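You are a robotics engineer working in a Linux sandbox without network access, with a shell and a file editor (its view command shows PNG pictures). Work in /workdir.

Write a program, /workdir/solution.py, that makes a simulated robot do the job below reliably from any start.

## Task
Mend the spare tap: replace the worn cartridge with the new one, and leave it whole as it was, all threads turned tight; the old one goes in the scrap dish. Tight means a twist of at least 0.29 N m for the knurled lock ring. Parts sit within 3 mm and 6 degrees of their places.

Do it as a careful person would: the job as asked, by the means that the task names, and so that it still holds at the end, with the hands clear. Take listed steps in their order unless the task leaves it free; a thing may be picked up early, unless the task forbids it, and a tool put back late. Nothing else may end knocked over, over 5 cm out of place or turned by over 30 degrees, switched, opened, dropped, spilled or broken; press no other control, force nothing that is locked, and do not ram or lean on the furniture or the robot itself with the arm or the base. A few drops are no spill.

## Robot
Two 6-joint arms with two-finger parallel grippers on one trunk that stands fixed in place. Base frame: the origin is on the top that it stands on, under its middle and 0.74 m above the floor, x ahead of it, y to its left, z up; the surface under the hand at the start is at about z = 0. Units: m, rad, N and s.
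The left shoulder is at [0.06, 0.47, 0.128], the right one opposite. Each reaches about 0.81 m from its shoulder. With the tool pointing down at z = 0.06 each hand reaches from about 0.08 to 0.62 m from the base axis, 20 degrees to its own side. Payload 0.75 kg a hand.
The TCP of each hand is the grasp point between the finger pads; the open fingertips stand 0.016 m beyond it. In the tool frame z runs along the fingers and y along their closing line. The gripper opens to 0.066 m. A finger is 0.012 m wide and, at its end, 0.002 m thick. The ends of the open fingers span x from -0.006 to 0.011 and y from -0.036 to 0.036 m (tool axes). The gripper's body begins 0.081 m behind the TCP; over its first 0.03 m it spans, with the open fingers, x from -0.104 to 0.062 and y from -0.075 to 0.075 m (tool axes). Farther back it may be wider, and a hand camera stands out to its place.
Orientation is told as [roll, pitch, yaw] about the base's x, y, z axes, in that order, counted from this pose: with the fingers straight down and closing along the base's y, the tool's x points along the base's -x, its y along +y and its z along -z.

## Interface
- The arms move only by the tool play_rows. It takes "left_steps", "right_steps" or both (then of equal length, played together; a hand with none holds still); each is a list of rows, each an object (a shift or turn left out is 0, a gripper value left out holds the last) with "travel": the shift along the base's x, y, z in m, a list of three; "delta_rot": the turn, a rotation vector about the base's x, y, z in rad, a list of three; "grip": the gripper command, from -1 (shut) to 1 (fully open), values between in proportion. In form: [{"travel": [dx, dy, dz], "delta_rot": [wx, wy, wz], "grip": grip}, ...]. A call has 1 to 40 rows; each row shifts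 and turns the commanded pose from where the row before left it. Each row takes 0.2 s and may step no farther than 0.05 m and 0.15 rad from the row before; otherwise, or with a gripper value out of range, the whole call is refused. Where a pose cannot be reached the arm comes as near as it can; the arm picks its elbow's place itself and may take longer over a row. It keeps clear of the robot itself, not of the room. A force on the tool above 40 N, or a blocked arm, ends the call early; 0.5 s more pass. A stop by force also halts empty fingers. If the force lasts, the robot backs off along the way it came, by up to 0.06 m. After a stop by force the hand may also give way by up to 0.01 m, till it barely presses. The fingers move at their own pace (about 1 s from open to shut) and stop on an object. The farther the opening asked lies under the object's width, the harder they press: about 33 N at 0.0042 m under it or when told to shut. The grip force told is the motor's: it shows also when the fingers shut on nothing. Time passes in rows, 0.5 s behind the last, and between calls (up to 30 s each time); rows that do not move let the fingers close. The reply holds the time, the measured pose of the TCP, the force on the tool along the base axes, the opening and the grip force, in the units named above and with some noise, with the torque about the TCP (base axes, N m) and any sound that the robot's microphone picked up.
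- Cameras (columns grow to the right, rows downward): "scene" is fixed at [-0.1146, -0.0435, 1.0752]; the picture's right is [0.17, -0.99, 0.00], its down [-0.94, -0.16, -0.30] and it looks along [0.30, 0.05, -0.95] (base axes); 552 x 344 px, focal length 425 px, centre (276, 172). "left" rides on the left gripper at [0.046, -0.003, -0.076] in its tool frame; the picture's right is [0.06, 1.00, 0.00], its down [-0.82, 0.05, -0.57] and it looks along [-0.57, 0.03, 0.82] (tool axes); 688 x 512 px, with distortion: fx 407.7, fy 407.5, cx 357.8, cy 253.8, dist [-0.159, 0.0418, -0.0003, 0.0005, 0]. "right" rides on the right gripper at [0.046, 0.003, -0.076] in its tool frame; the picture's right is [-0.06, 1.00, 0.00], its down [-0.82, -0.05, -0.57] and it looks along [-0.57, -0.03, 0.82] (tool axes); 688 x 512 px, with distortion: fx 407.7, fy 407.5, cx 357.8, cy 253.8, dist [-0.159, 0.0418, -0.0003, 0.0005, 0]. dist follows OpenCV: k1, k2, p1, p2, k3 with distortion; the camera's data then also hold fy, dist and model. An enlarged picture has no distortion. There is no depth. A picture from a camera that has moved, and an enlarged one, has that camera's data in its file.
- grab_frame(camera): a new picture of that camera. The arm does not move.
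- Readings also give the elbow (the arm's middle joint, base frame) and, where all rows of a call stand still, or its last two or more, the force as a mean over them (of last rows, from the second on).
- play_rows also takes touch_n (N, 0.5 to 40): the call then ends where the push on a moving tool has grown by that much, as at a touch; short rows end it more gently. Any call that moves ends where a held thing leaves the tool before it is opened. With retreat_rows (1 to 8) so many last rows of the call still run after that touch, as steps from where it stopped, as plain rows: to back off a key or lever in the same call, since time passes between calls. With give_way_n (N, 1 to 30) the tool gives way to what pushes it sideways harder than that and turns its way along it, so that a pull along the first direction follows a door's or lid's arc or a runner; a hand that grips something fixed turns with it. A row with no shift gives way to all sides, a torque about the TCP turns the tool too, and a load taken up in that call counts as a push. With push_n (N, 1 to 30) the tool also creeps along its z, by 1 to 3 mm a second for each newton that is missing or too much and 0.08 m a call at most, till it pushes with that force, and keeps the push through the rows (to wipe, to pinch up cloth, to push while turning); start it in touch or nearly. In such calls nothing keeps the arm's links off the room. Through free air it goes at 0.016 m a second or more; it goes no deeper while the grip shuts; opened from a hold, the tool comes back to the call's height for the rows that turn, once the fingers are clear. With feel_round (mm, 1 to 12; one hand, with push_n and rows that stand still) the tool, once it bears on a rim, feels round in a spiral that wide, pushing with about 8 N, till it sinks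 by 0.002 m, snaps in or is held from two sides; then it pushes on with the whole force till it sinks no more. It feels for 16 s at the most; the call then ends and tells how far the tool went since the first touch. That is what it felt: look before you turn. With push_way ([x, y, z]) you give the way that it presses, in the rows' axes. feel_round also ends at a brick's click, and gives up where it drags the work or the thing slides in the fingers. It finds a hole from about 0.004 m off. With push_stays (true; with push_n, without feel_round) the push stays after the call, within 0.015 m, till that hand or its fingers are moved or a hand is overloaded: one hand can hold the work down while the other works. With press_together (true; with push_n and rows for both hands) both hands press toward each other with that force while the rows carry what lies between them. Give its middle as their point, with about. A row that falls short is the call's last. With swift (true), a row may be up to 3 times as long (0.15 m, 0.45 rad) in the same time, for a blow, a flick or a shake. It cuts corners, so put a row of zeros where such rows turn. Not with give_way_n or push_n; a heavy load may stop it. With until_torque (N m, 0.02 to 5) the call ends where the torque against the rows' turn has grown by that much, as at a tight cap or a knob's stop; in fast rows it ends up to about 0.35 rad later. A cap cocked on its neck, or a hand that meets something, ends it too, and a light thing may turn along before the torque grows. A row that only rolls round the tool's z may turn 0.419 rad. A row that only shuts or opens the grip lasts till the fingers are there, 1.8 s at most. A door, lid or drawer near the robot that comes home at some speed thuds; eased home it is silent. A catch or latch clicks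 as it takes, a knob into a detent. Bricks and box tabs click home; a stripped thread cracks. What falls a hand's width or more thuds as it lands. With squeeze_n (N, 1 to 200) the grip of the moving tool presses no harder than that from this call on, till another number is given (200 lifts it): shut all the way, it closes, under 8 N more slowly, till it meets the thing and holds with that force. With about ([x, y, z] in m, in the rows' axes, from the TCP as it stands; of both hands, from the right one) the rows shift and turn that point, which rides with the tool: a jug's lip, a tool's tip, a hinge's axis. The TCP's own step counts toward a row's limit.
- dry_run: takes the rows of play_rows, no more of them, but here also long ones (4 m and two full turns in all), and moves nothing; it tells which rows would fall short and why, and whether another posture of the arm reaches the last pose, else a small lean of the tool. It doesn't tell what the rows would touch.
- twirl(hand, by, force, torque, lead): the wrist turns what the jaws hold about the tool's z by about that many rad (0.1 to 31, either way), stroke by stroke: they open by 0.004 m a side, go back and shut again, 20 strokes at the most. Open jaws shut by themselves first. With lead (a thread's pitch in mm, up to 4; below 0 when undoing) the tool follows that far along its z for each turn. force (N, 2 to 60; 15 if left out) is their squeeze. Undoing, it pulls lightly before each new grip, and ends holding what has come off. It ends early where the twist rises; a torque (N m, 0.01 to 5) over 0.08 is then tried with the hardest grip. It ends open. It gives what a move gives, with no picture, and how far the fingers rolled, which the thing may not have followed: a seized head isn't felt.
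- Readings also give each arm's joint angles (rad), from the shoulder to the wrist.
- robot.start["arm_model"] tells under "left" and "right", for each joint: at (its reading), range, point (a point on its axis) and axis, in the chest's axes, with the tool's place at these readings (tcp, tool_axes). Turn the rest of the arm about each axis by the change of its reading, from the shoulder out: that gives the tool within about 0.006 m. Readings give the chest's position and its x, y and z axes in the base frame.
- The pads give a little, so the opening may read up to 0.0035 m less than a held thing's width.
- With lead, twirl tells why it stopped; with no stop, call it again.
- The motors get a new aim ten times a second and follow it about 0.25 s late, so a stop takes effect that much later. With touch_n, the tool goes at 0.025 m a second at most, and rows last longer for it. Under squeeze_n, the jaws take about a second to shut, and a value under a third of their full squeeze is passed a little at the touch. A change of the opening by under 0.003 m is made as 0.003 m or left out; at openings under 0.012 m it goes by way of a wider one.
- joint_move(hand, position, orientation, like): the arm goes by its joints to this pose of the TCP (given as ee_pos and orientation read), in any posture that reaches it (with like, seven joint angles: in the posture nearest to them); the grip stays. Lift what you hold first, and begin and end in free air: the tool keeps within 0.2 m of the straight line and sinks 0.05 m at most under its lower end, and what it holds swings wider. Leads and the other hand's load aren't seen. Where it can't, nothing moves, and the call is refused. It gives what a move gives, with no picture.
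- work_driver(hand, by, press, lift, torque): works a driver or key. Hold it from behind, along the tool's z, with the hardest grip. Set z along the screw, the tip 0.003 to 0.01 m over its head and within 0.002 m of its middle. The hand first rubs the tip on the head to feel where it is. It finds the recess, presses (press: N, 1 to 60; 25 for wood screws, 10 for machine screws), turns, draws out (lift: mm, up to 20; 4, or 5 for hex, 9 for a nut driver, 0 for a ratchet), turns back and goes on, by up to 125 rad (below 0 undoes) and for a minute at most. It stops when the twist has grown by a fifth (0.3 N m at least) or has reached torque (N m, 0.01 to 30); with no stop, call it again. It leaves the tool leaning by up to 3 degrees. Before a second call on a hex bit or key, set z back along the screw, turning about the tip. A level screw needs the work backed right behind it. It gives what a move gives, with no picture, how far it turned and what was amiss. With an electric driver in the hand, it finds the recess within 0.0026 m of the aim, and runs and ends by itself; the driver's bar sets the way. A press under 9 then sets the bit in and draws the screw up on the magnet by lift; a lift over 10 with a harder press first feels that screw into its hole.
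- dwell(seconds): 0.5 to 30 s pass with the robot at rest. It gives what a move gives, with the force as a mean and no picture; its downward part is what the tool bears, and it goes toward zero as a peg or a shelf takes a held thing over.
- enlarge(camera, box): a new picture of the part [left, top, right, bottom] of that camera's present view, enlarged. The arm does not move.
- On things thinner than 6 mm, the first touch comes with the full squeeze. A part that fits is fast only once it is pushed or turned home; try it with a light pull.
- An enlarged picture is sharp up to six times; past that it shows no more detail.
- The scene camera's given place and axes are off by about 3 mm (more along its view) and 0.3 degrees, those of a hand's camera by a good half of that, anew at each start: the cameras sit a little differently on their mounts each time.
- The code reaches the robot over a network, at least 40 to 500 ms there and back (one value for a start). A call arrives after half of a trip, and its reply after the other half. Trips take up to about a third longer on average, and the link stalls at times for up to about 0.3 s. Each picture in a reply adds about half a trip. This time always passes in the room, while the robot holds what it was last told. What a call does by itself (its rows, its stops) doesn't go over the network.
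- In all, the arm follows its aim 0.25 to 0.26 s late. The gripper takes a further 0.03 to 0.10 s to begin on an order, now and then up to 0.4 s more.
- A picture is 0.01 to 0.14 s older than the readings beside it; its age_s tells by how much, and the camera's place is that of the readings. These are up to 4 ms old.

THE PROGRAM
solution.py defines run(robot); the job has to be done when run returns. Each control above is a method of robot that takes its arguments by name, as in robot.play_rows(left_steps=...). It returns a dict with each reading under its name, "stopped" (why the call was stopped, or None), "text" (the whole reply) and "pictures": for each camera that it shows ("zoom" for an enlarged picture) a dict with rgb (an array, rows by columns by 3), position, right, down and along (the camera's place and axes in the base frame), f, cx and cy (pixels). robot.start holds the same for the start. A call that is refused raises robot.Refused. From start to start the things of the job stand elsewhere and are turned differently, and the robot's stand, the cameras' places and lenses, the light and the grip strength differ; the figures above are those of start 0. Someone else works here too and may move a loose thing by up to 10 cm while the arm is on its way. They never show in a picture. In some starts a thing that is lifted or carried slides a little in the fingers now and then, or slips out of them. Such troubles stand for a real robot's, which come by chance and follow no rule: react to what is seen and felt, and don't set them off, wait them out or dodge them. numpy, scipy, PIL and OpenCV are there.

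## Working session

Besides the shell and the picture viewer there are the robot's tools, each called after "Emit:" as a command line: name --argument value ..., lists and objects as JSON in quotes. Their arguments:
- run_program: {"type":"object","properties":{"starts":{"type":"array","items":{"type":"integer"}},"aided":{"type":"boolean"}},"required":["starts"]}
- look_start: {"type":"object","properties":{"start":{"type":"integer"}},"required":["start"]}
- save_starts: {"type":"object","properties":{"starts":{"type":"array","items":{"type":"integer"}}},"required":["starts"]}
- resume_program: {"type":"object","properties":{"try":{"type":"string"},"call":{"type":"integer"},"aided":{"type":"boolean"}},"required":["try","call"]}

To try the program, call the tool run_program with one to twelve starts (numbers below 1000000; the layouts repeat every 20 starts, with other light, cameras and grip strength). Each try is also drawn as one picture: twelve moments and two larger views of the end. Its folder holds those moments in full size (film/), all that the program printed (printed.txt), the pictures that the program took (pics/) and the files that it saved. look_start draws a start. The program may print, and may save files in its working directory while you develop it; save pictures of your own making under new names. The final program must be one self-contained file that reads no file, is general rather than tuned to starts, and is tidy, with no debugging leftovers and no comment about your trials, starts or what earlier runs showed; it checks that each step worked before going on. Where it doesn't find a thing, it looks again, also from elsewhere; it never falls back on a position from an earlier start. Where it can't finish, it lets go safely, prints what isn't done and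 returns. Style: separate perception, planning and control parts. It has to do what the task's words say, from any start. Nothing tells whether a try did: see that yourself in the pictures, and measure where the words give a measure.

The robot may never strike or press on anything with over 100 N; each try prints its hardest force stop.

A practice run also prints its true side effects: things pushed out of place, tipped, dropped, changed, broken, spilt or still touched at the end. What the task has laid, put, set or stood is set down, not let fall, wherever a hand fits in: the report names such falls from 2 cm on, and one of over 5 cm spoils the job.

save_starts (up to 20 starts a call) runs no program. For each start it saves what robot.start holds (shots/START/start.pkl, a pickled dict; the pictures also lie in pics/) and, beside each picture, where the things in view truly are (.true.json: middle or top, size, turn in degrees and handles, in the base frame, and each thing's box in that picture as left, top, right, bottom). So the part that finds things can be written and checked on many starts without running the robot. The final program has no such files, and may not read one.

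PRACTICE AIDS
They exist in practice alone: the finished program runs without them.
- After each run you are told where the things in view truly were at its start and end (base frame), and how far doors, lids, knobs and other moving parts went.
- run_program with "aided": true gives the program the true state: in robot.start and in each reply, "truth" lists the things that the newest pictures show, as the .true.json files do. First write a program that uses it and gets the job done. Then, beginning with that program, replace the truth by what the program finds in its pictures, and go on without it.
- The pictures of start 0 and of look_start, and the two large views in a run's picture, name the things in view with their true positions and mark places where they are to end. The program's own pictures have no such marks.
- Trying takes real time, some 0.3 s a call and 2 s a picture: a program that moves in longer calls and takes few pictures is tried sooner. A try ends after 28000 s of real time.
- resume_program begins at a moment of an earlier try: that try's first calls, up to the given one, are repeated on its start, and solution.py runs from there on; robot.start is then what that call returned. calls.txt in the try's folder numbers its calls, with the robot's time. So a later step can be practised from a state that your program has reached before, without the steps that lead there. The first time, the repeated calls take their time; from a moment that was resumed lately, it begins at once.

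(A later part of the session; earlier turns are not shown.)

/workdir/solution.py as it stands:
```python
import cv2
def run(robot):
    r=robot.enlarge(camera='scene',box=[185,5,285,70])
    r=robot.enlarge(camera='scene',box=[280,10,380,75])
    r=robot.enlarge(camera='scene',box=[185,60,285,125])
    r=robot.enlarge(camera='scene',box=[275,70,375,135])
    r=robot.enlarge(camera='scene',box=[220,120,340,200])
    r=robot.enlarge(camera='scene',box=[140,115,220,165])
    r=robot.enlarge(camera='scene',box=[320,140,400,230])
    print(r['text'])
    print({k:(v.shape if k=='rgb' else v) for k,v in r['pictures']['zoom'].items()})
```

View /workdir/pics/z1.png

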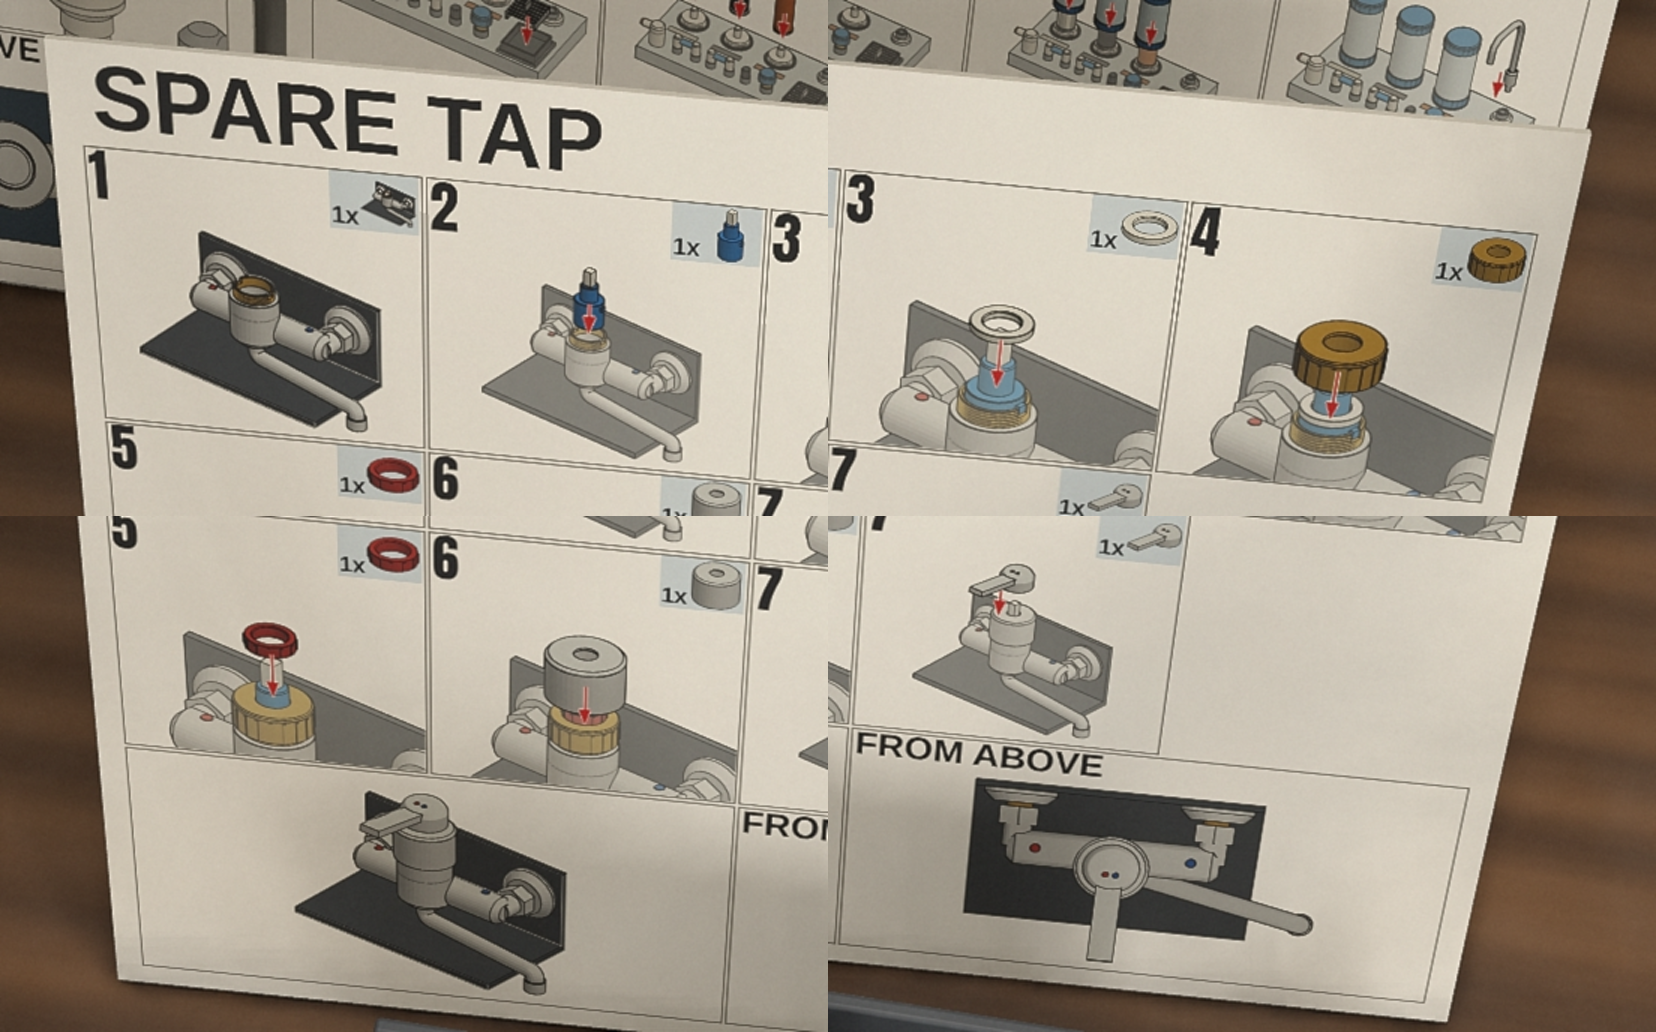

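View /workdir/pics/z2.png

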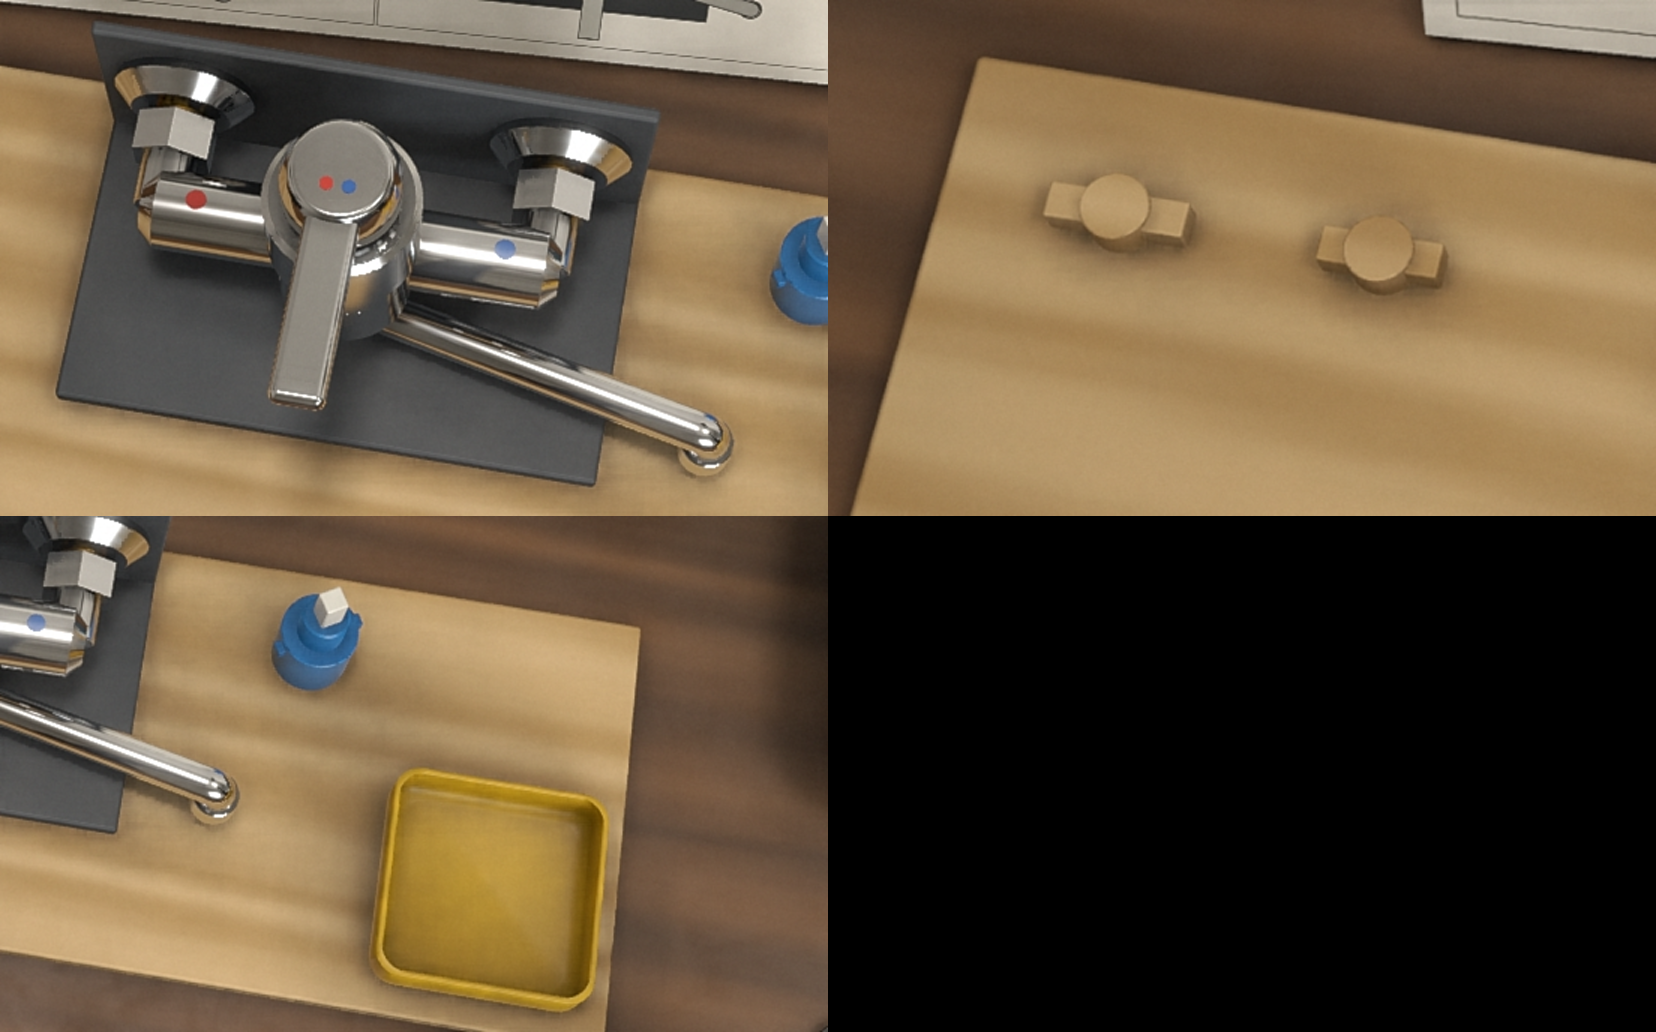

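```bash
mkdir -p /workdir/dev && cd /workdir/dev && cat > base0.py <<'E'
import numpy as np, pickle, time
from scipy.spatial.transform import Rotation as Rot
R0=np.diag([-1.,1.,-1.])
LOG=[]
def strip(r):
    d={k:v for k,v in r.items() if k!='pictures'}
    d['pictures']={c:{k:v for k,v in p.items() if k!='rgb'} for c,p in r.get('pictures',{}).items()}
    return d
class Rb:
    def __init__(s,robot):
        s.robot=robot; s.r=dict(robot.start); LOG.append(('start',{},strip(robot.start)))
    def call(s,name,**kw):
        r=getattr(s.robot,name)(**kw)
        LOG.append((name,kw,strip(r)))
        s.r.update(r); s.last=r
        return r
    def pos(s,h): return np.array(s.r[h+'_ee_pos'])
    def rot(s,h): return Rot.from_euler('xyz',s.r[h+'_orientation']).as_matrix()@R0
    def show(s,h,tag=''):
        r=s.r
        print(len(LOG)-1,tag,'t',r['t'],h,r[h+'_ee_pos'],r[h+'_orientation'],'F',r[h+'_wrist_force'],'T',r[h+'_ft_torque'],'w',r[h+'_gripper_width'],r[h+'_finger_force'],s.last.get('stopped'))
    def step(s,h,d,w=(0,0,0),n=None,grip=None,rest=0,v=0.03,**kw):
        d=np.array(d,float);w=np.array(w,float)
        if n is None: n=int(max(1,np.ceil(np.linalg.norm(d)/v),np.ceil(np.linalg.norm(w)/0.14)))
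        rows=[{'travel':list(d/n),'delta_rot':list(w/n)} for i in range(n)]+[{} for i in range(rest)]
        if grip is not None: rows[0]['grip']=grip
        for i in range(0,len(rows),40):
            r=s.call('play_rows',**{h+'_steps':rows[i:i+40]},**kw)
        return r
    def go(s,h,p,R=None,**kw):
        w=(0,0,0) if R is None else Rot.from_matrix(R@s.rot(h).T).as_rotvec()
        return s.step(h,np.array(p)-s.pos(h),w,**kw)
    def save(s): pickle.dump(LOG,open('log.pkl','wb'))
def ypr(yaw=0,pitch=0,roll=0): return Rot.from_euler('xyz',[roll,pitch,yaw],degrees=True).as_matrix()@R0
E
cat > e1.py <<'E'
def run(robot):
    b=Rb(robot)
    h='left'
    r=b.go(h,[0.223,0.03,0.30],ypr(0)); b.show(h,'go'); print(r['text']); print(r.keys(), r['pictures'].keys())
    b.step(h,[0,0,0]); b.show(h,'zero')
    b.step(h,[0,0,0]); b.show(h,'zero')
    for i in range(3):
        b.go(h,[0.223,0.03,0.30],ypr(0)); b.show(h,'go')
    r=b.call('grab_frame',camera=h); print(r.keys()); print(r['text'])
    for i in range(5):
        b.step(h,[0.001,0,0]); b.show(h,'+x')
    for i in range(8):
        b.step(h,[-0.001,0,0]); b.show(h,'-x')
    for i in range(6):
        b.step(h,[0,0.001,0]); b.show(h,'+y')
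    for i in range(8):
        b.step(h,[0,-0.001,0]); b.show(h,'-y')
    for i in range(6):
        b.step(h,[0,0,0.001]); b.show(h,'+z')
    for i in range(8):
        b.step(h,[0,0,-0.001]); b.show(h,'-z')
    for yaw in (0,90,180,90,0,-90):
        cur=b.r[h+'_orientation'][2]
        b.go(h,[0.223,0.03,0.25],ypr(yaw)); b.show(h,'go'); print(b.r[h+'_joint angles'])
        b.call('grab_frame',camera=h)
    b.save()
E
cat base0.py e1.py > ../solution.py
```

```text
(no output)
```

Emit:
run_program --starts '[0]' --aided true

```text
start 0: the program ran to its end; ended at 55 s after 60 calls; force stops 0; side effects: none; picture: runs/003_start0/film.png
truly, at the start (base frame, m): new cartridge middle [0.268, -0.155, 0.047], turned -60.0 degrees; cover dome middle [0.223, 0.03, 0.129], turned -90.0 degrees; tap handle middle [0.19, 0.03, 0.168], turned -90.0 degrees; scrap dish inside top [0.168, -0.245, 0.013], turned -90.0 degrees; scrap dish middle [0.168, -0.245, 0.022], turned -90.0 degrees; yellow t-shirt middle [0.369, -0.507, 0.037], its own corners (two of the hem, then the upper outer ends) [[0.373, -0.586, 0.006], [0.365, -0.514, 0.006], [0.467, -0.458, 0.006], [0.292, -0.562, 0.006]], the middle of its top edge [0.392, -0.423, 0.01], 21% lying open; washing basket middle [0.378, -0.51, 0.04], turned 0.0 degrees; tap stand middle [0.231, 0.003, 0.065], turned -90.0 degrees; tap leaflet middle [0.444, 0.046, 0.133], turned -87.0 degrees; trap leaflet middle [0.667, 0.462, 0.133], turned -90.0 degrees; tap parts board middle [0.208, 0.03, 0.01], turned -90.0 degrees
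truly, at the end (base frame, m): new cartridge middle [0.268, -0.155, 0.047], turned -60.0 degrees; cover dome middle [0.223, 0.03, 0.129], turned -90.0 degrees; tap handle middle [0.19, 0.03, 0.168], turned -90.0 degrees; scrap dish inside top [0.168, -0.245, 0.013], turned -90.0 degrees; tap stand middle [0.231, 0.003, 0.065], turned -90.0 degrees; tap parts board middle [0.208, 0.03, 0.01], turned -90.0 degrees; tap leaflet middle [0.444, 0.046, 0.133], turned -87.0 degrees; scrap dish middle [0.168, -0.245, 0.022], turned -90.0 degrees; yellow t-shirt middle [0.369, -0.507, 0.037], its own corners (two of the hem, then the upper outer ends) [[0.373, -0.586, 0.006], [0.365, -0.514, 0.006], [0.467, -0.458, 0.006], [0.292, -0.562, 0.006]], the middle of its top edge [0.392, -0.423, 0.01], 21% lying open; washing basket middle [0.378, -0.51, 0.04], turned 0.0 degrees
026, -0.004, 0.0] F [-5.4, 16.2, -12.0] T [-0.29, -0.06, -0.02] w 0.0659 0.2 None
38 +z t 33.4 left [0.2207, 0.0329, 0.3152] [-0.026, -0.004, 0.0] F [-6.7, 18.2, -12.5] T [-0.29, -0.09, -0.01] w 0.0659 0.1 None
39 +z t 34.3 left [0.2208, 0.0321, 0.3156] [-0.026, -0.004, 0.0] F [-5.9, 16.8, -11.8] T [-0.27, -0.07, -0.03] w 0.0659 0.1 None
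40 +z t 35.1 left [0.2207, 0.0326, 0.3177] [-0.026, -0.004, 0.0] F [-6.0, 15.2, -10.9] T [-0.24, -0.12, -0.04] w 0.0659 0.1 None
41 -z t 35.9 left [0.2212, 0.0308, 0.3131] [-0.019, -0.002, 0.0] F [3.7, -8.4, 8.5] T [0.27, 0.16, -0.03] w 0.0659 0.0 None
42 -z t 36.7 left [0.2212, 0.0307, 0.313] [-0.019, -0.002, 0.0] F [2.3, -5.9, 6.8] T [0.32, 0.11, 0.02] w 0.0659 0.1 None
43 -z t 37.6 left [0.2218, 0.0294, 0.3084] [-0.012, 0.002, 0.0] F [5.1, -11.5, 9.7] T [0.25, 0.11, -0.03] w 0.0659 0.1 None
44 -z t 38.4 left [0.2222, 0.0277, 0.3012] [0.0, 0.005, 0.0] F [7.5, -17.5, 11.5] T [0.25, 0.13, 0.01] w 0.0659 0.1 None
45 -z t 39.2 left [0.2227, 0.0271, 0.2971] [0.005, 0.007, 0.0] F [9.3, -21.3, 13.1] T [0.25, 0.12, -0.03] w 0.0659 0.0 None
46 -z t 40.0 left [0.2226, 0.0262, 0.2954] [0.005, 0.009, 0.0] F [7.6, -21.3, 12.0] T [0.29, 0.12, -0.06] w 0.0659 0.1 None
47 -z t 40.8 left [0.2223, 0.0278, 0.295] [0.005, 0.007, 0.002] F [8.9, -22.7, 12.5] T [0.27, 0.15, 0.0] w 0.0659 0.1 None
48 -z t 41.8 left [0.2222, 0.0278, 0.294] [0.005, 0.007, 0.002] F [8.1, -21.6, 12.9] T [0.26, 0.1, -0.03] w 0.0659 0.1 None
49 go t 42.8 left [0.2223, 0.031, 0.2494] [0.0, 0.002, 0.005] F [6.6, -18.2, 8.3] T [0.18, 0.16, -0.01] w 0.0659 0.0 None
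[1.216, 0.421, 0.0, 0.908, 0.002, 1.813, 1.222]
51 go t 46.1 left [0.2222, 0.0358, 0.2648] [-0.042, -0.032, 1.562] F [-4.4, 15.2, -8.3] T [-0.24, -0.04, -0.02] w 0.0659 0.1 None
[1.234, 0.433, 0.0, 0.836, -0.052, 1.887, 2.779]
53 go t 47.5 left [0.221, 0.0345, 0.263] [-0.042, -0.022, 1.842] F [-3.7, 10.3, -3.9] T [0.08, -0.02, 0.01] w 0.0659 0.0 None
[1.234, 0.438, 0.0, 0.834, -0.045, 1.888, 3.061]
55 go t 48.6 left [0.224, 0.0284, 0.2465] [0.004, -0.007, 1.572] F [3.3, -9.4, 7.2] T [0.29, 0.05, -0.01] w 0.0659 0.0 None
[1.215, 0.44, 0.0, 0.888, 0.002, 1.822, 2.787]
57 go t 51.8 left [0.2228, 0.0304, 0.2524] [0.012, 0.021, 0.005] F [-7.1, 17.6, -10.3] T [-0.23, -0.12, -0.03] w 0.0659 0.0 None
[1.21, 0.447, 0.0, 0.859, 0.017, 1.857, 1.218]
59 go t 55.0 left [0.2231, 0.0298, 0.252] [-0.021, 0.009, -1.571] F [-0.4, -1.0, 2.0] T [0.17, 0.09, -0.02] w 0.0659 0.1 None
[1.21, 0.447, 0.0, 0.857, 0.017, 1.854, -0.358]
```

```bash
cd /workdir; head -75 runs/003_start0/printed.txt | cut -c1-400; ls runs/003_start0 runs/003_start0/pics | head -30
```

```text
1 go t 3.6 left [0.2215, 0.0302, 0.2977] [0.014, -0.005, -0.003] F [-6.0, 17.2, -11.8] T [-0.19, 0.01, -0.05] w 0.0659 0.1 None
t: 3.6
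left_ee_pos: [0.2215, 0.0302, 0.2977]
left_orientation: [0.014, -0.005, -0.003]
left_wrist_force: [-6.0, 17.2, -11.8]
left_ft_torque: [-0.19, 0.01, -0.05]
left_gripper_width: 0.0659
left_finger_force: 0.1
left_joint angles: [1.222, 0.555, 0.0, 0.508, -0.009, 2.091, 1.213]
left_elbow: [0.131, 0.274, 0.3521]
right_ee_pos: [0.3197, -0.2698, 0.2999]
right_orientation: [-0.005, 0.01, 0.002]
right_wrist_force: [3.0, 2.9, 3.9]
right_ft_torque: [-0.11, 0.15, -0.03]
right_gripper_width: 0.0659
right_finger_force: 0.2
right_joint angles: [0.654, -0.072, 0.0, 1.414, 0.003, 1.812, 0.654]
right_elbow: [0.09, -0.4471, 0.4319]
left joints allow a turn about the tool's z of: [4.189, -1.745]
chest position: [0.0001, 0.0, 0.1279]
chest axes: [[1.0, 0.0, 0.0], [0.0, 1.0, 0.0], [0.0, 0.0, 1.0]]
dict_keys(['stopped', 'text', 't', 'left_ee_pos', 'left_orientation', 'left_wrist_force', 'left_ft_torque', 'left_gripper_width', 'left_finger_force', 'left_joint angles', 'left_elbow', 'right_ee_pos', 'right_orientation', 'right_wrist_force', 'right_ft_torque', 'right_gripper_width', 'right_finger_force', 'right_joint angles', 'right_elbow', "left joints allow a turn about the tool's z of", 'ches
2 zero t 4.4 left [0.2216, 0.0291, 0.2984] [0.012, -0.005, -0.003] F [-6.1, 19.6, -12.5] T [-0.28, -0.05, -0.04] w 0.0659 0.0 None
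3 zero t 5.2 left [0.2215, 0.0291, 0.2985] [0.012, -0.005, -0.003] F [-5.7, 17.9, -11.3] T [-0.29, -0.01, -0.11] w 0.0659 0.1 None
4 go t 6.0 left [0.2224, 0.0273, 0.2942] [0.012, -0.002, -0.002] F [2.8, -9.4, 7.2] T [0.32, 0.05, 0.01] w 0.0659 0.0 None
5 go t 6.8 left [0.2241, 0.0282, 0.2942] [0.014, 0.003, 0.003] F [1.0, -3.4, -0.8] T [-0.08, -0.07, 0.01] w 0.0659 0.1 None
6 go t 7.7 left [0.2236, 0.0276, 0.2941] [0.009, 0.01, 0.0] F [3.9, -12.7, 3.9] T [0.09, 0.06, 0.03] w 0.0659 0.0 None
dict_keys(['stopped', 'text', 'taken', 'truth', 'pictures'])
taken
8 +x t 8.6 left [0.2245, 0.0279, 0.2948] [0.007, 0.009, 0.0] F [4.5, -13.7, 5.6] T [0.09, 0.07, -0.01] w 0.0659 0.0 None
9 +x t 9.5 left [0.2257, 0.0286, 0.2953] [0.005, 0.009, 0.0] F [7.4, -20.0, 11.4] T [0.19, 0.11, 0.0] w 0.0659 0.1 None
10 +x t 10.3 left [0.2266, 0.029, 0.2952] [0.005, 0.009, 0.002] F [7.0, -16.8, 8.6] T [0.12, 0.1, 0.02] w 0.0659 0.1 None
11 +x t 11.1 left [0.2278, 0.03, 0.2974] [0.0, 0.007, 0.002] F [-2.4, 5.6, -8.8] T [-0.26, -0.08, 0.04] w 0.0659 0.1 None
12 +x t 11.9 left [0.2278, 0.03, 0.2977] [0.0, 0.007, 0.002] F [-1.1, 5.7, -8.0] T [-0.3, -0.1, 0.02] w 0.0659 0.0 None
13 -x t 12.7 left [0.2278, 0.0306, 0.3006] [-0.005, 0.005, 0.002] F [-2.0, 8.8, -9.5] T [-0.28, -0.07, -0.02] w 0.0659 0.1 None
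14 -x t 13.6 left [0.2278, 0.0307, 0.301] [-0.005, 0.005, 0.002] F [-2.7, 8.0, -9.2] T [-0.3, -0.07, 0.01] w 0.0659 0.0 None
15 -x t 14.4 left [0.227, 0.0304, 0.3012] [-0.005, 0.004, 0.0] F [5.1, -13.3, 9.3] T [0.22, 0.19, -0.08] w 0.0659 0.1 None
16 -x t 15.2 left [0.2264, 0.0297, 0.2973] [0.002, 0.007, 0.0] F [8.1, -20.4, 12.3] T [0.28, 0.18, -0.1] w 0.0659 0.0 None
17 -x t 16.1 left [0.2259, 0.0295, 0.2974] [0.002, 0.007, 0.0] F [3.0, -3.7, -0.4] T [-0.03, 0.03, -0.06] w 0.0659 0.1 None
18 -x t 16.9 left [0.2254, 0.0293, 0.2965] [0.003, 0.009, 0.0] F [8.5, -21.6, 12.2] T [0.28, 0.12, -0.07] w 0.0659 0.1 None
19 -x t 17.7 left [0.2239, 0.03, 0.296] [0.005, 0.009, 0.0] F [8.3, -22.0, 13.3] T [0.27, 0.12, -0.03] w 0.0659 0.0 None
20 -x t 18.6 left [0.2224, 0.0294, 0.2954] [0.005, 0.009, 0.0] F [6.3, -14.2, 7.8] T [0.12, 0.11, -0.03] w 0.0659 0.0 None
21 +y t 19.5 left [0.2222, 0.0301, 0.296] [0.005, 0.009, 0.0] F [8.9, -22.4, 13.7] T [0.28, 0.14, -0.06] w 0.0659 0.2 None
22 +y t 20.3 left [0.2214, 0.0319, 0.2959] [0.005, 0.009, 0.0] F [8.2, -21.8, 12.6] T [0.24, 0.17, -0.05] w 0.0659 0.1 None
23 +y t 21.1 left [0.2214, 0.032, 0.2959] [0.003, 0.009, 0.0] F [8.7, -20.8, 12.1] T [0.29, 0.12, -0.05] w 0.0659 0.1 None
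24 +y t 21.9 left [0.221, 0.0326, 0.296] [0.003, 0.009, 0.0] F [9.2, -22.6, 12.8] T [0.23, 0.13, -0.02] w 0.0659 0.0 None
25 +y t 22.8 left [0.2205, 0.0341, 0.2966] [0.005, 0.009, 0.0] F [8.2, -22.7, 14.4] T [0.26, 0.13, -0.01] w 0.0659 0.1 None
26 +y t 23.6 left [0.2205, 0.0344, 0.2964] [0.005, 0.009, 0.0] F [7.7, -21.8, 12.8] T [0.28, 0.16, 0.01] w 0.0659 0.1 None
27 -y t 24.4 left [0.2205, 0.0345, 0.2965] [0.003, 0.009, 0.0] F [3.2, -9.0, 2.9] T [0.02, 0.08, 0.0] w 0.0659 0.1 None
28 -y t 25.2 left [0.2205, 0.0345, 0.2968] [0.003, 0.007, 0.0] F [0.8, -4.4, -2.3] T [0.14, 0.06, 0.0] w 0.0659 0.0 None
29 -y t 26.1 left [0.2206, 0.0343, 0.2997] [-0.004, 0.005, 0.0] F [-2.9, 7.8, -10.4] T [-0.27, -0.09, 0.01] w 0.0659 0.0 None
30 -y t 26.9 left [0.2203, 0.0351, 0.306] [-0.016, 0.0, 0.0] F [-6.0, 13.8, -12.7] T [-0.3, -0.09, 0.0] w 0.0659 0.0 None
31 -y t 27.7 left [0.2203, 0.0355, 0.31] [-0.024, -0.004, 0.0] F [-6.7, 18.3, -13.8] T [-0.28, -0.1, 0.0] w 0.0659 0.0 None
32 -y t 28.5 left [0.2206, 0.0345, 0.3112] [-0.026, -0.003, 0.0] F [-6.7, 18.7, -13.9] T [-0.3, -0.06, -0.02] w 0.0659 0.1 None
33 -y t 29.3 left [0.2208, 0.034, 0.3118] [-0.028, -0.004, 0.0] F [-6.4, 18.7, -13.5] T [-0.28, -0.09, -0.02] w 0.0659 0.0 None
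34 -y t 30.1 left [0.2211, 0.0334, 0.3116] [-0.026, -0.004, 0.0] F [-6.3, 20.0, -13.6] T [-0.34, -0.05, -0.06] w 0.0659 0.1 None
35 +z t 30.9 left [0.2209, 0.0337, 0.312] [-0.026, -0.004, 0.0] F [-6.6, 19.2, -14.1] T [-0.25, -0.07, -0.04] w 0.0659 0.2 None
36 +z t 31.8 left [0.2207, 0.0335, 0.3125] [-0.026, -0.004, 0.0] F [-6.2, 18.7, -12.8] T [-0.29, -0.08, -0.03] w 0.0659 0.1 None
37 +z t 32.6 left [0.2208, 0.0325, 0.3133] [-0.026, -0.004, 0.0] F [-5.4, 16.2, -12.0] T [-0.29, -0.06, -0.02] w 0.0659 0.2 None
38 +z t 33.4 left [0.2207, 0.0329, 0.3152] [-0.026, -0.004, 0.0] F [-6.7, 18.2, -12.5] T [-0.29, -0.09, -0.01] w 0.0659 0.1 None
39 +z t 34.3 left [0.2208, 0.0321, 0.3156] [-0.026, -0.004, 0.0] F [-5.9, 16.8, -11.8] T [-0.27, -0.07, -0.03] w 0.0659 0.1 None
40 +z t 35.1 left [0.2207, 0.0326, 0.3177] [-0.026, -0.004, 0.0] F [-6.0, 15.2, -10.9] T [-0.24, -0.12, -0.04] w 0.0659 0.1 None
41 -z t 35.9 left [0.2212, 0.0308, 0.3131] [-0.019, -0.002, 0.0] F [3.7, -8.4, 8.5] T [0.27, 0.16, -0.03] w 0.0659 0.0 None
42 -z t 36.7 left [0.2212, 0.0307, 0.313] [-0.019, -0.002, 0.0] F [2.3, -5.9, 6.8] T [0.32, 0.11, 0.02] w 0.0659 0.1 None
43 -z t 37.6 left [0.2218, 0.0294, 0.3084] [-0.012, 0.002, 0.0] F [5.1, -11.5, 9.7] T [0.25, 0.11, -0.03] w 0.0659 0.1 None
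44 -z t 38.4 left [0.2222, 0.0277, 0.3012] [0.0, 0.005, 0.0] F [7.5, -17.5, 11.5] T [0.25, 0.13, 0.01] w 0.0659 0.1 None
45 -z t 39.2 left [0.2227, 0.0271, 0.2971] [0.005, 0.007, 0.0] F [9.3, -21.3, 13.1] T [0.25, 0.12, -0.03] w 0.0659 0.0 None
46 -z t 40.0 left [0.2226, 0.0262, 0.2954] [0.005, 0.009, 0.0] F [7.6, -21.3, 12.0] T [0.29, 0.12, -0.06] w 0.0659 0.1 None
47 -z t 40.8 left [0.2223, 0.0278, 0.295] [0.005, 0.007, 0.002] F [8.9, -22.7, 12.5] T [0.27, 0.15, 0.0] w 0.0659 0.1 None
48 -z t 41.8 left [0.2222, 0.0278, 0.294] [0.005, 0.007, 0.002] F [8.1, -21.6, 12.9] T [0.26, 0.1, -0.03] w 0.0659 0.1 None
49 go t 42.8 left [0.2223, 0.031, 0.2494] [0.0, 0.002, 0.005] F [6.6, -18.2, 8.3] T [0.18, 0.16, -0.01] w 0.0659 0.0 None
[1.216, 0.421, 0.0, 0.908, 0.002, 1.813, 1.222]
51 go t 46.1 left [0.2222, 0.0358, 0.2648] [-0.042, -0.032, 1.562] F [-4.4, 15.2, -8.3] T [-0.24, -0.04, -0.02] w 0.0659 0.1 None
[1.234, 0.433, 0.0, 0.836, -0.052, 1.887, 2.779]
53 go t 47.5 left [0.221, 0.0345, 0.263] [-0.042, -0.022, 1.842] F [-3.7, 10.3, -3.9] T [0.08, -0.02, 0.01] w 0.0659 0.0 None
runs/003_start0:
calls.txt
film
film.png
log.pkl
pics
printed.txt
solution.py

runs/003_start0/pics:
000_left.json
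000_left.png
000_right.json
000_right.png
000_scene.json
000_scene.png
008_left.json
008_left.png
057_left.json
057_left.png
060_left.json
060_left.png
062_left.json
062_left.png
064_left.json
064_left.png
067_left.json
067_left.png
069_left.json
069_left.png
```

```bash
cd /workdir/dev; cat > kin.py <<'E'
import numpy as np
from scipy.spatial.transform import Rotation as Rot
R0=np.diag([-1.,1.,-1.])
class Kin:
    def __init__(s,start,h):
        m=start['arm_model'][h]; s.at=np.array(m['at']); s.pt=np.array(m['point'])+[0,0,0.128]; s.ax=np.array(m['axis']); s.tcp=np.array(m['tcp'])+[0,0,0.128]; s.R=np.array(m['tool_axes']).T
        s.idx=[0,1,3,4,5,6]
    def fk(s,q):
        R=np.eye(3);t=np.zeros(3);P=[];A=[]
        for i in s.idx:
            a=s.ax[i]/np.linalg.norm(s.ax[i]);p=s.pt[i]
            P.append(R@p+t);A.append(R@a)
            Ri=Rot.from_rotvec(a*(q[i]-s.at[i])).as_matrix()
            t=R@(p-Ri@p)+t;R=R@Ri
        p=R@s.tcp+t
        J=np.array([np.r_[np.cross(a,p-pp),a] for a,pp in zip(A,P)]).T
        return p,R@s.R,J
    def ik(s,p,R,q):
        q=np.array(q,float)
        for _ in range(30):
            pp,RR,J=s.fk(q)
            e=np.r_[p-pp,Rot.from_matrix(R@RR.T).as_rotvec()]
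            d=np.linalg.solve(J,e); d*=min(1,0.3/max(1e-9,abs(d).max()))
            q[s.idx]+=d
        return q
E
cat > an1.py <<'E'
import pickle,sys
from kin import *
np.set_printoptions(precision=3,suppress=True,linewidth=200)
L=pickle.load(open(sys.argv[1]+'/log.pkl','rb'));h=sys.argv[2]
K=Kin(L[0][2],h)
r=L[0][2];pc=np.array(r[h+'_ee_pos']);Rc=Rot.from_euler('xyz',r[h+'_orientation']).as_matrix()@R0
for i,(n,kw,r) in enumerate(L):
    for row in kw.get(h+'_steps',[]):
        pc=pc+row.get('travel',[0,0,0]);Rc=Rot.from_rotvec(row.get('delta_rot',[0,0,0])).as_matrix()@Rc
    if h+'_ee_pos' not in r: continue
    q=np.array(r[h+'_joint angles']);p,R,J=K.fk(q)
    qc=K.ik(pc,Rc,q)
    tau=-J.T@np.r_[r[h+'_wrist_force'],r[h+'_ft_torque']]
    f=lambda v,m,w=5:' '.join(f'{x*m:{w}.0f}' for x in v)
    print(f"{i:3d} {r['t']:5.1f} cmd",f(pc,1000,4),'| err',f(np.array(r[h+'_ee_pos'])-pc,1000,3),'| q',f(q[K.idx],1000),'| qc-q',f((qc-q)[K.idx],1000,3),'| tau',f(tau,10,3))
E
python3 an1.py ../runs/003_start0 left
```

```text
  0   0.0 cmd  300  470  326 | err   0   0   0 | q     3  -337  1587    -2  1901    -2 | qc-q   0   0  -1  -0  -1   1 | tau  -1   2   2  -0  -1   0
  1   3.6 cmd  223   30  300 | err  -1   0  -2 | q  1222   555   508    -9  2091  1213 | qc-q  -6  -4  -2  10  -7   3 | tau   1 -23 -39  -0 -34   0
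  2   4.4 cmd  223   30  300 | err  -1  -1  -2 | q  1223   565   485   -10  2100  1213 | qc-q  -7 -14  21  11 -16   3 | tau   4 -21 -40   1 -38   0
  3   5.2 cmd  223   30  300 | err  -1  -1  -2 | q  1223   567   485   -10  2101  1213 | qc-q  -7 -16  21  11 -17   3 | tau   3 -18 -36  -0 -34   1
  4   6.0 cmd  224   31  302 | err  -2  -4  -7 | q  1222   567   499    -5  2087  1216 | qc-q -14 -28  24  16 -16   0 | tau  -3  14  21  -0  16  -0
  5   6.8 cmd  225   34  307 | err  -1  -5 -13 | q  1215   567   501     0  2087  1216 | qc-q -12 -38  18  18 -13  -0 | tau  -1  -9   1  -0   8  -0
  6   7.7 cmd  224   35  313 | err  -0  -8 -19 | q  1213   565   503     9  2084  1216 | qc-q -11 -50  18  12 -12  -2 | tau  -3  -5  16  -1  25  -0
  8   8.6 cmd  225   35  313 | err  -0  -8 -18 | q  1211   564   503     9  2084  1216 | qc-q -11 -46  13  12 -10  -4 | tau  -3   1  21  -1  28   0
  9   9.5 cmd  226   35  313 | err  -0  -7 -18 | q  1208   562   506     9  2082  1213 | qc-q -10 -41   4  12  -5  -3 | tau  -1  16  39  -1  40   0
 10  10.3 cmd  227   35  313 | err  -0  -6 -18 | q  1208   562   506     9  2082  1211 | qc-q -12 -37  -2  12  -3  -3 | tau   3   9  31   1  35  -0
 11  11.1 cmd  228   35  313 | err  -0  -5 -16 | q  1204   560   499     9  2086  1208 | qc-q -10 -32  -1  12  -4  -2 | tau  -1 -28 -23  -0  -9  -0
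 12  11.9 cmd  229   35  313 | err  -1  -5 -15 | q  1204   560   497     9  2086  1208 | qc-q -12 -28  -6  12  -1  -4 | tau   5 -25 -21   2  -8  -0
 13  12.7 cmd  228   35  313 | err  -0  -5 -12 | q  1203   560   487     9  2091  1208 | qc-q  -9 -32  11  12  -9  -2 | tau   6 -26 -26   2 -15   0
 14  13.6 cmd  227   35  313 | err   1  -5 -12 | q  1203   560   485     7  2093  1208 | qc-q  -7 -35  19  14 -14   0 | tau   2 -26 -25   0 -14  -0
 15  14.4 cmd  226   35  313 | err   1  -5 -12 | q  1204   560   485     7  2093  1208 | qc-q  -6 -39  25  14 -16   2 | tau  -1  16  28  -1  26   1
 16  15.2 cmd  225   35  313 | err   1  -6 -16 | q  1206   560   501     7  2086  1210 | qc-q  -6 -42  15  14 -12   2 | tau   1  17  41  -1  40   1
 17  16.1 cmd  224   35  313 | err   2  -6 -16 | q  1208   559   501     7  2084  1211 | qc-q  -6 -44  20  14 -12   3 | tau   6  -9   2   2   9   1
 18  16.9 cmd  223   35  313 | err   2  -6 -17 | q  1210   559   506     7  2082  1211 | qc-q  -6 -47  21  14 -13   5 | tau   1  15  41   0  43   1
 19  17.7 cmd  222   35  313 | err   2  -5 -17 | q  1211   550   525     7  2075  1215 | qc-q  -5 -41   7  13  -8   3 | tau   0  20  45  -0  44   0
 20  18.6 cmd  221   35  313 | err   1  -6 -18 | q  1215   546   532     7  2070  1216 | qc-q  -6 -40   6  13  -6   4 | tau   4   9  28   1  29   0
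 21  19.5 cmd  221   36  313 | err   1  -6 -17 | q  1215   541   539     7  2068  1218 | qc-q  -7 -43  12  13  -9   1 | tau   2  21  47   0  45   1
 22  20.3 cmd  221   37  313 | err   0  -6 -17 | q  1215   525   569     7  2056  1218 | qc-q  -8 -35  -5  13  -3  -0 | tau   0  17  45  -1  43   1
 23  21.1 cmd  221   38  313 | err   0  -6 -17 | q  1215   524   571     7  2054  1218 | qc-q  -9 -41   6  13  -6  -1 | tau   4  16  43   1  42   0
 24  21.9 cmd  221   39  313 | err   0  -7 -17 | q  1215   518   581     7  2051  1218 | qc-q -10 -42   8  13  -8  -2 | tau   4  16  47   1  46   0
 25  22.8 cmd  221   40  313 | err  -0  -6 -16 | q  1215   510   593     7  2047  1218 | qc-q -10 -41   8  13  -9  -3 | tau  -1  23  51  -1  45   0
 26  23.6 cmd  221   41  313 | err  -0  -7 -17 | q  1215   506   599     7  2044  1218 | qc-q -11 -44  13  13 -11  -4 | tau  -1  17  46  -1  43  -0
 27  24.4 cmd  221   40  313 | err  -0  -6 -17 | q  1215   506   599     7  2044  1218 | qc-q -10 -37   2  13  -6  -3 | tau  -1  -3  13  -1  19   0
 28  25.2 cmd  221   39  313 | err  -0  -5 -16 | q  1215   506   599     7  2044  1218 | qc-q -10 -30 -10  13  -1  -2 | tau  -4 -20  -5  -1   7  -0
 29  26.1 cmd  221   38  313 | err  -0  -4 -13 | q  1215   506   588     7  2046  1218 | qc-q  -9 -23 -11  13   2  -1 | tau  -0 -31 -30   0 -14  -0
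 30  26.9 cmd  221   37  313 | err  -1  -2  -7 | q  1215   504   565     7  2056  1218 | qc-q  -8 -14  -1  13  -3  -0 | tau  -4 -29 -39  -2 -27   0
 31  27.7 cmd  221   36  313 | err  -1  -1  -3 | q  1215   504   550     7  2063  1218 | qc-q  -7  -6   1  13  -4   1 | tau   0 -25 -44   0 -37   0
 32  28.5 cmd  221   35  313 | err  -0  -1  -2 | q  1215   517   525     7  2073  1218 | qc-q  -6 -11  13  13  -9   2 | tau   1 -25 -43  -0 -37   0
 33  29.3 cmd  221   34  313 | err  -0  -0  -1 | q  1215   524   510     7  2080  1218 | qc-q  -6 -10  13  13  -9   3 | tau   2 -24 -42   1 -37   0
 34  30.1 cmd  221   33  313 | err   0  -0  -1 | q  1215   529   503     7  2084  1218 | qc-q  -5  -7   6  13  -7   3 | tau   4 -22 -42   1 -39   1
 35  30.9 cmd  221   33  314 | err  -0   0  -2 | q  1215   529   501     7  2087  1218 | qc-q  -5  -1  -6  14  -2   4 | tau   2 -26 -44   1 -39   0
 36  31.8 cmd  221   33  315 | err  -0   0  -3 | q  1216   538   480     7  2098  1218 | qc-q  -6  -4  -0  14  -4   4 | tau   3 -20 -39   1 -37   0
 37  32.6 cmd  221   33  316 | err  -0  -1  -3 | q  1216   546   463     7  2107  1218 | qc-q  -6  -6   2  14  -4   4 | tau   2 -21 -35   0 -32   0
 38  33.4 cmd  221   33  317 | err  -0  -1  -2 | q  1216   555   440     7  2121  1218 | qc-q  -6  -8   8  14  -8   4 | tau  -0 -19 -36  -0 -36   0
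 39  34.3 cmd  221   33  318 | err  -0  -1  -2 | q  1216   569   412     7  2135  1218 | qc-q  -6 -15  19  14 -12   5 | tau   1 -19 -33   0 -33   0
 40  35.1 cmd  221   33  319 | err  -0  -1  -1 | q  1216   581   380     7  2154  1220 | qc-q  -6 -19  31  14 -20   3 | tau  -2 -17 -29  -1 -31   0
 41  35.9 cmd  221   33  318 | err   0  -3  -5 | q  1216   583   398     7  2143  1220 | qc-q  -6 -29  33  14 -20   3 | tau   2  20  21   0  16   0
 42  36.7 cmd  221   33  317 | err   0  -3  -4 | q  1216   583   398     7  2143  1220 | qc-q  -6 -36  50  14 -30   2 | tau   1  17  16   0  10  -0
 43  37.6 cmd  221   33  316 | err   1  -4  -8 | q  1216   583   417     7  2131  1220 | qc-q  -6 -43  48  14 -28   2 | tau   4  20  27   1  23   0
 44  38.4 cmd  221   33  315 | err   1  -6 -14 | q  1216   583   443     7  2117  1220 | qc-q  -6 -49  37  14 -23   2 | tau   5  18  35   1  35  -0
 45  39.2 cmd  221   33  314 | err   2  -6 -17 | q  1216   579   466     7  2105  1220 | qc-q  -6 -51  29  14 -20   2 | tau   6  20  42   2  43   0
 46  40.0 cmd  221   33  313 | err   2  -7 -18 | q  1216   576   480     7  2094  1220 | qc-q  -6 -54  29  13 -17   1 | tau  -2  16  40  -1  42   1
 47  40.8 cmd  221   33  312 | err   1  -6 -17 | q  1216   555   518     7  2075  1220 | qc-q  -6 -38   4  13  -6   1 | tau   2  15  44   0  45   0
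 48  41.8 cmd  221   33  311 | err   1  -6 -17 | q  1216   552   527     7  2070  1220 | qc-q  -6 -40   8  13  -9   1 | tau   0  20  45  -0  43   0
 49  42.8 cmd  222   36  267 | err   1  -5 -18 | q  1216   421   908     2  1813  1222 | qc-q  -7 -40   4  12  -5 -11 | tau  -1  13  47  -1  36   0
 51  46.1 cmd  222   35  268 | err  -0   1  -3 | q  1234   433   836   -52  1887  2779 | qc-q  -2 -15  15   8 -25   5 | tau   5 -14 -39   1 -29   0
 53  47.5 cmd  223   29  253 | err  -2   6  10 | q  1234   438   834   -45  1888  3061 | qc-q  -7 -10  52  18 -69 1305 | tau   1  -4 -24   0 -22  -0
 55  48.6 cmd  225   24  240 | err  -1   4   7 | q  1215   440   888     2  1822  2787 | qc-q -10 -16  48  22 -62 1299 | tau  -1  19  31   0  17   0
 57  51.8 cmd  224   26  243 | err  -1   4   9 | q  1210   447   859    17  1857  1218 | qc-q  -6  15   3  13 -17 1297 | tau  -3 -22 -50  -0 -35   0
 59  55.0 cmd  224   26  241 | err  -1   4  11 | q  1210   447   857    17  1854  -358 | qc-q   8   5  30 -21 -38 1303 | tau  -4   6   5  -2  -0   0
```

```bash
cd /workdir/dev; cat > an1.py <<'E'
import pickle,sys
from kin import *
np.set_printoptions(precision=3,suppress=True,linewidth=200)
L=pickle.load(open(sys.argv[1]+'/log.pkl','rb'));h=sys.argv[2]
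a,bb=(int(sys.argv[3]),int(sys.argv[4])) if len(sys.argv)>3 else (0,9999)
K=Kin(L[0][2],h)
r=L[0][2];pc=np.array(r[h+'_ee_pos']);Rc=Rot.from_euler('xyz',r[h+'_orientation']).as_matrix()@R0
for i,(n,kw,r) in enumerate(L):
    for row in kw.get(h+'_steps',[]):
        pc=pc+row.get('travel',[0,0,0]);Rc=Rot.from_rotvec(row.get('delta_rot',[0,0,0])).as_matrix()@Rc
    if h+'_ee_pos' not in r or not a<=i<=bb: continue
    q=np.array(r[h+'_joint angles']);p,R,J=K.fk(q)
    dp=p-r[h+'_ee_pos']
    qc=K.ik(pc+dp,Rc,q)
    tau=-J.T@np.r_[r[h+'_wrist_force'],r[h+'_ft_torque']]
    f=lambda v,m,w=5:' '.join(f'{x*m:{w}.0f}' for x in v)
    print(f"{i:3d} {r['t']:5.1f}",f(dp,1e4,3),'| err',f(np.array(r[h+'_ee_pos'])-pc,1000,3),'| q',f(q[K.idx][:5],1000,4),'| qc-q',f((qc-q)[K.idx],1000,3),'| tau',f(tau,10,3))
E
python3 an1.py ../runs/003_start0 left 25 51;  python3 -c "
import cv2,numpy as np,glob
f=sorted(glob.glob('../runs/003_start0/pics/0[0-9][1-9]_left.png')+glob.glob('../runs/003_start0/pics/060_left.png'))
print(f)
ims=[cv2.imread(x) for x in f]
cv2.imwrite('../pics/z1.png',np.vstack([np.hstack(ims[0:2]),np.hstack([ims[2],ims[-1]])]))
"
```

```text
 25  22.8   3   0  -3 | err  -0  -6 -16 | q 1215  510  593    7 2047 | qc-q -11 -41  10  13 -11  -3 | tau  -1  23  51  -1  45   0
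 26  23.6   1   1   2 | err  -0  -7 -17 | q 1215  506  599    7 2044 | qc-q -12 -43  13  13 -10  -4 | tau  -1  17  46  -1  43  -0
 27  24.4   1   0   1 | err  -0  -6 -17 | q 1215  506  599    7 2044 | qc-q -11 -36   1  13  -6  -3 | tau  -1  -3  13  -1  19   0
 28  25.2   1   0  -2 | err  -0  -5 -16 | q 1215  506  599    7 2044 | qc-q -10 -31  -8  13  -3  -2 | tau  -4 -20  -5  -1   7  -0
 29  26.1   1  -0  -2 | err  -0  -4 -13 | q 1215  506  588    7 2046 | qc-q  -9 -23 -10  13   1  -1 | tau  -0 -31 -30   0 -14  -0
 30  26.9   1   1   6 | err  -1  -2  -7 | q 1215  504  565    7 2056 | qc-q  -8 -12  -6  13   1  -0 | tau  -4 -29 -39  -2 -27   0
 31  27.7  -1   3   5 | err  -1  -1  -3 | q 1215  504  550    7 2063 | qc-q  -7  -6  -1  13  -2   1 | tau   0 -25 -44   0 -37   0
 32  28.5   1  -3  -1 | err  -0  -1  -2 | q 1215  517  525    7 2073 | qc-q  -7  -9  10  13  -8   2 | tau   1 -25 -43  -0 -37   0
 33  29.3   2  -3  -1 | err  -0  -0  -1 | q 1215  524  510    7 2080 | qc-q  -6  -8   9  13  -7   3 | tau   2 -24 -42   1 -37   0
 34  30.1   0  -1  -4 | err   0  -0  -1 | q 1215  529  503    7 2084 | qc-q  -5  -8   8  13  -9   3 | tau   4 -22 -42   1 -39   1
 35  30.9   0   0  -3 | err  -0   0  -2 | q 1215  529  501    7 2087 | qc-q  -5  -3  -2  13  -4   3 | tau   2 -26 -44   1 -39   0
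 36  31.8  -1  -3   5 | err  -0   0  -3 | q 1216  538  480    7 2098 | qc-q  -6   1 -12  14   2   4 | tau   3 -20 -39   1 -37   0
 37  32.6  -0   4   3 | err  -0  -1  -3 | q 1216  546  463    7 2107 | qc-q  -6  -7   3  14  -4   4 | tau   2 -21 -35   0 -32   0
 38  33.4   0   2   1 | err  -0  -1  -2 | q 1216  555  440    7 2121 | qc-q  -6  -9  10  14  -9   4 | tau  -0 -19 -36  -0 -36   0
 39  34.3   2   3   3 | err  -0  -1  -2 | q 1216  569  412    7 2135 | qc-q  -7 -15  17  14 -11   4 | tau   1 -19 -33   0 -33   0
 40  35.1   1   3   6 | err  -0  -1  -1 | q 1216  581  380    7 2154 | qc-q  -6 -16  25  14 -16   2 | tau  -2 -17 -29  -1 -31   0
 41  35.9   3   2  -3 | err   0  -3  -5 | q 1216  583  398    7 2143 | qc-q  -7 -31  38  14 -23   2 | tau   2  20  21   0  16   0
 42  36.7   3   3  -2 | err   0  -3  -4 | q 1216  583  398    7 2143 | qc-q  -7 -39  56  14 -33   1 | tau   1  17  16   0  10  -0
 43  37.6   3  -0  -3 | err   1  -4  -8 | q 1216  583  417    7 2131 | qc-q  -7 -44  50  14 -30   1 | tau   4  20  27   1  23   0
 44  38.4   5   0   2 | err   1  -6 -14 | q 1216  583  443    7 2117 | qc-q  -7 -46  31  14 -20   1 | tau   5  18  35   1  35  -0
 45  39.2   2   0   3 | err   2  -6 -17 | q 1216  579  466    7 2105 | qc-q  -6 -49  24  14 -17   1 | tau   6  20  42   2  43   0
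 46  40.0   6  -0  -2 | err   2  -7 -18 | q 1216  576  480    7 2094 | qc-q  -7 -53  28  13 -17   0 | tau  -2  16  40  -1  42   1
 47  40.8   3   1   1 | err   1  -6 -17 | q 1216  555  518    7 2075 | qc-q  -7 -37   1  13  -4   1 | tau   2  15  44   0  45   0
 48  41.8   4   1   2 | err   1  -6 -17 | q 1216  552  527    7 2070 | qc-q  -7 -39   4  13  -7   0 | tau   0  20  45  -0  43   0
 49  42.8   1  -2   2 | err   1  -5 -18 | q 1216  421  908    2 1813 | qc-q  -7 -39   2  12  -4 -11 | tau  -1  13  47  -1  36   0
 51  46.1   3   2   2 | err  -0   1  -3 | q 1234  433  836  -52 1887 | qc-q  -3 -15  14   8 -24   4 | tau   5 -14 -39   1 -29   0
['../runs/003_start0/pics/008_left.png', '../runs/003_start0/pics/057_left.png', '../runs/003_start0/pics/060_left.png', '../runs/003_start0/pics/062_left.png', '../runs/003_start0/pics/064_left.png', '../runs/003_start0/pics/067_left.png', '../runs/003_start0/pics/069_left.png']
```

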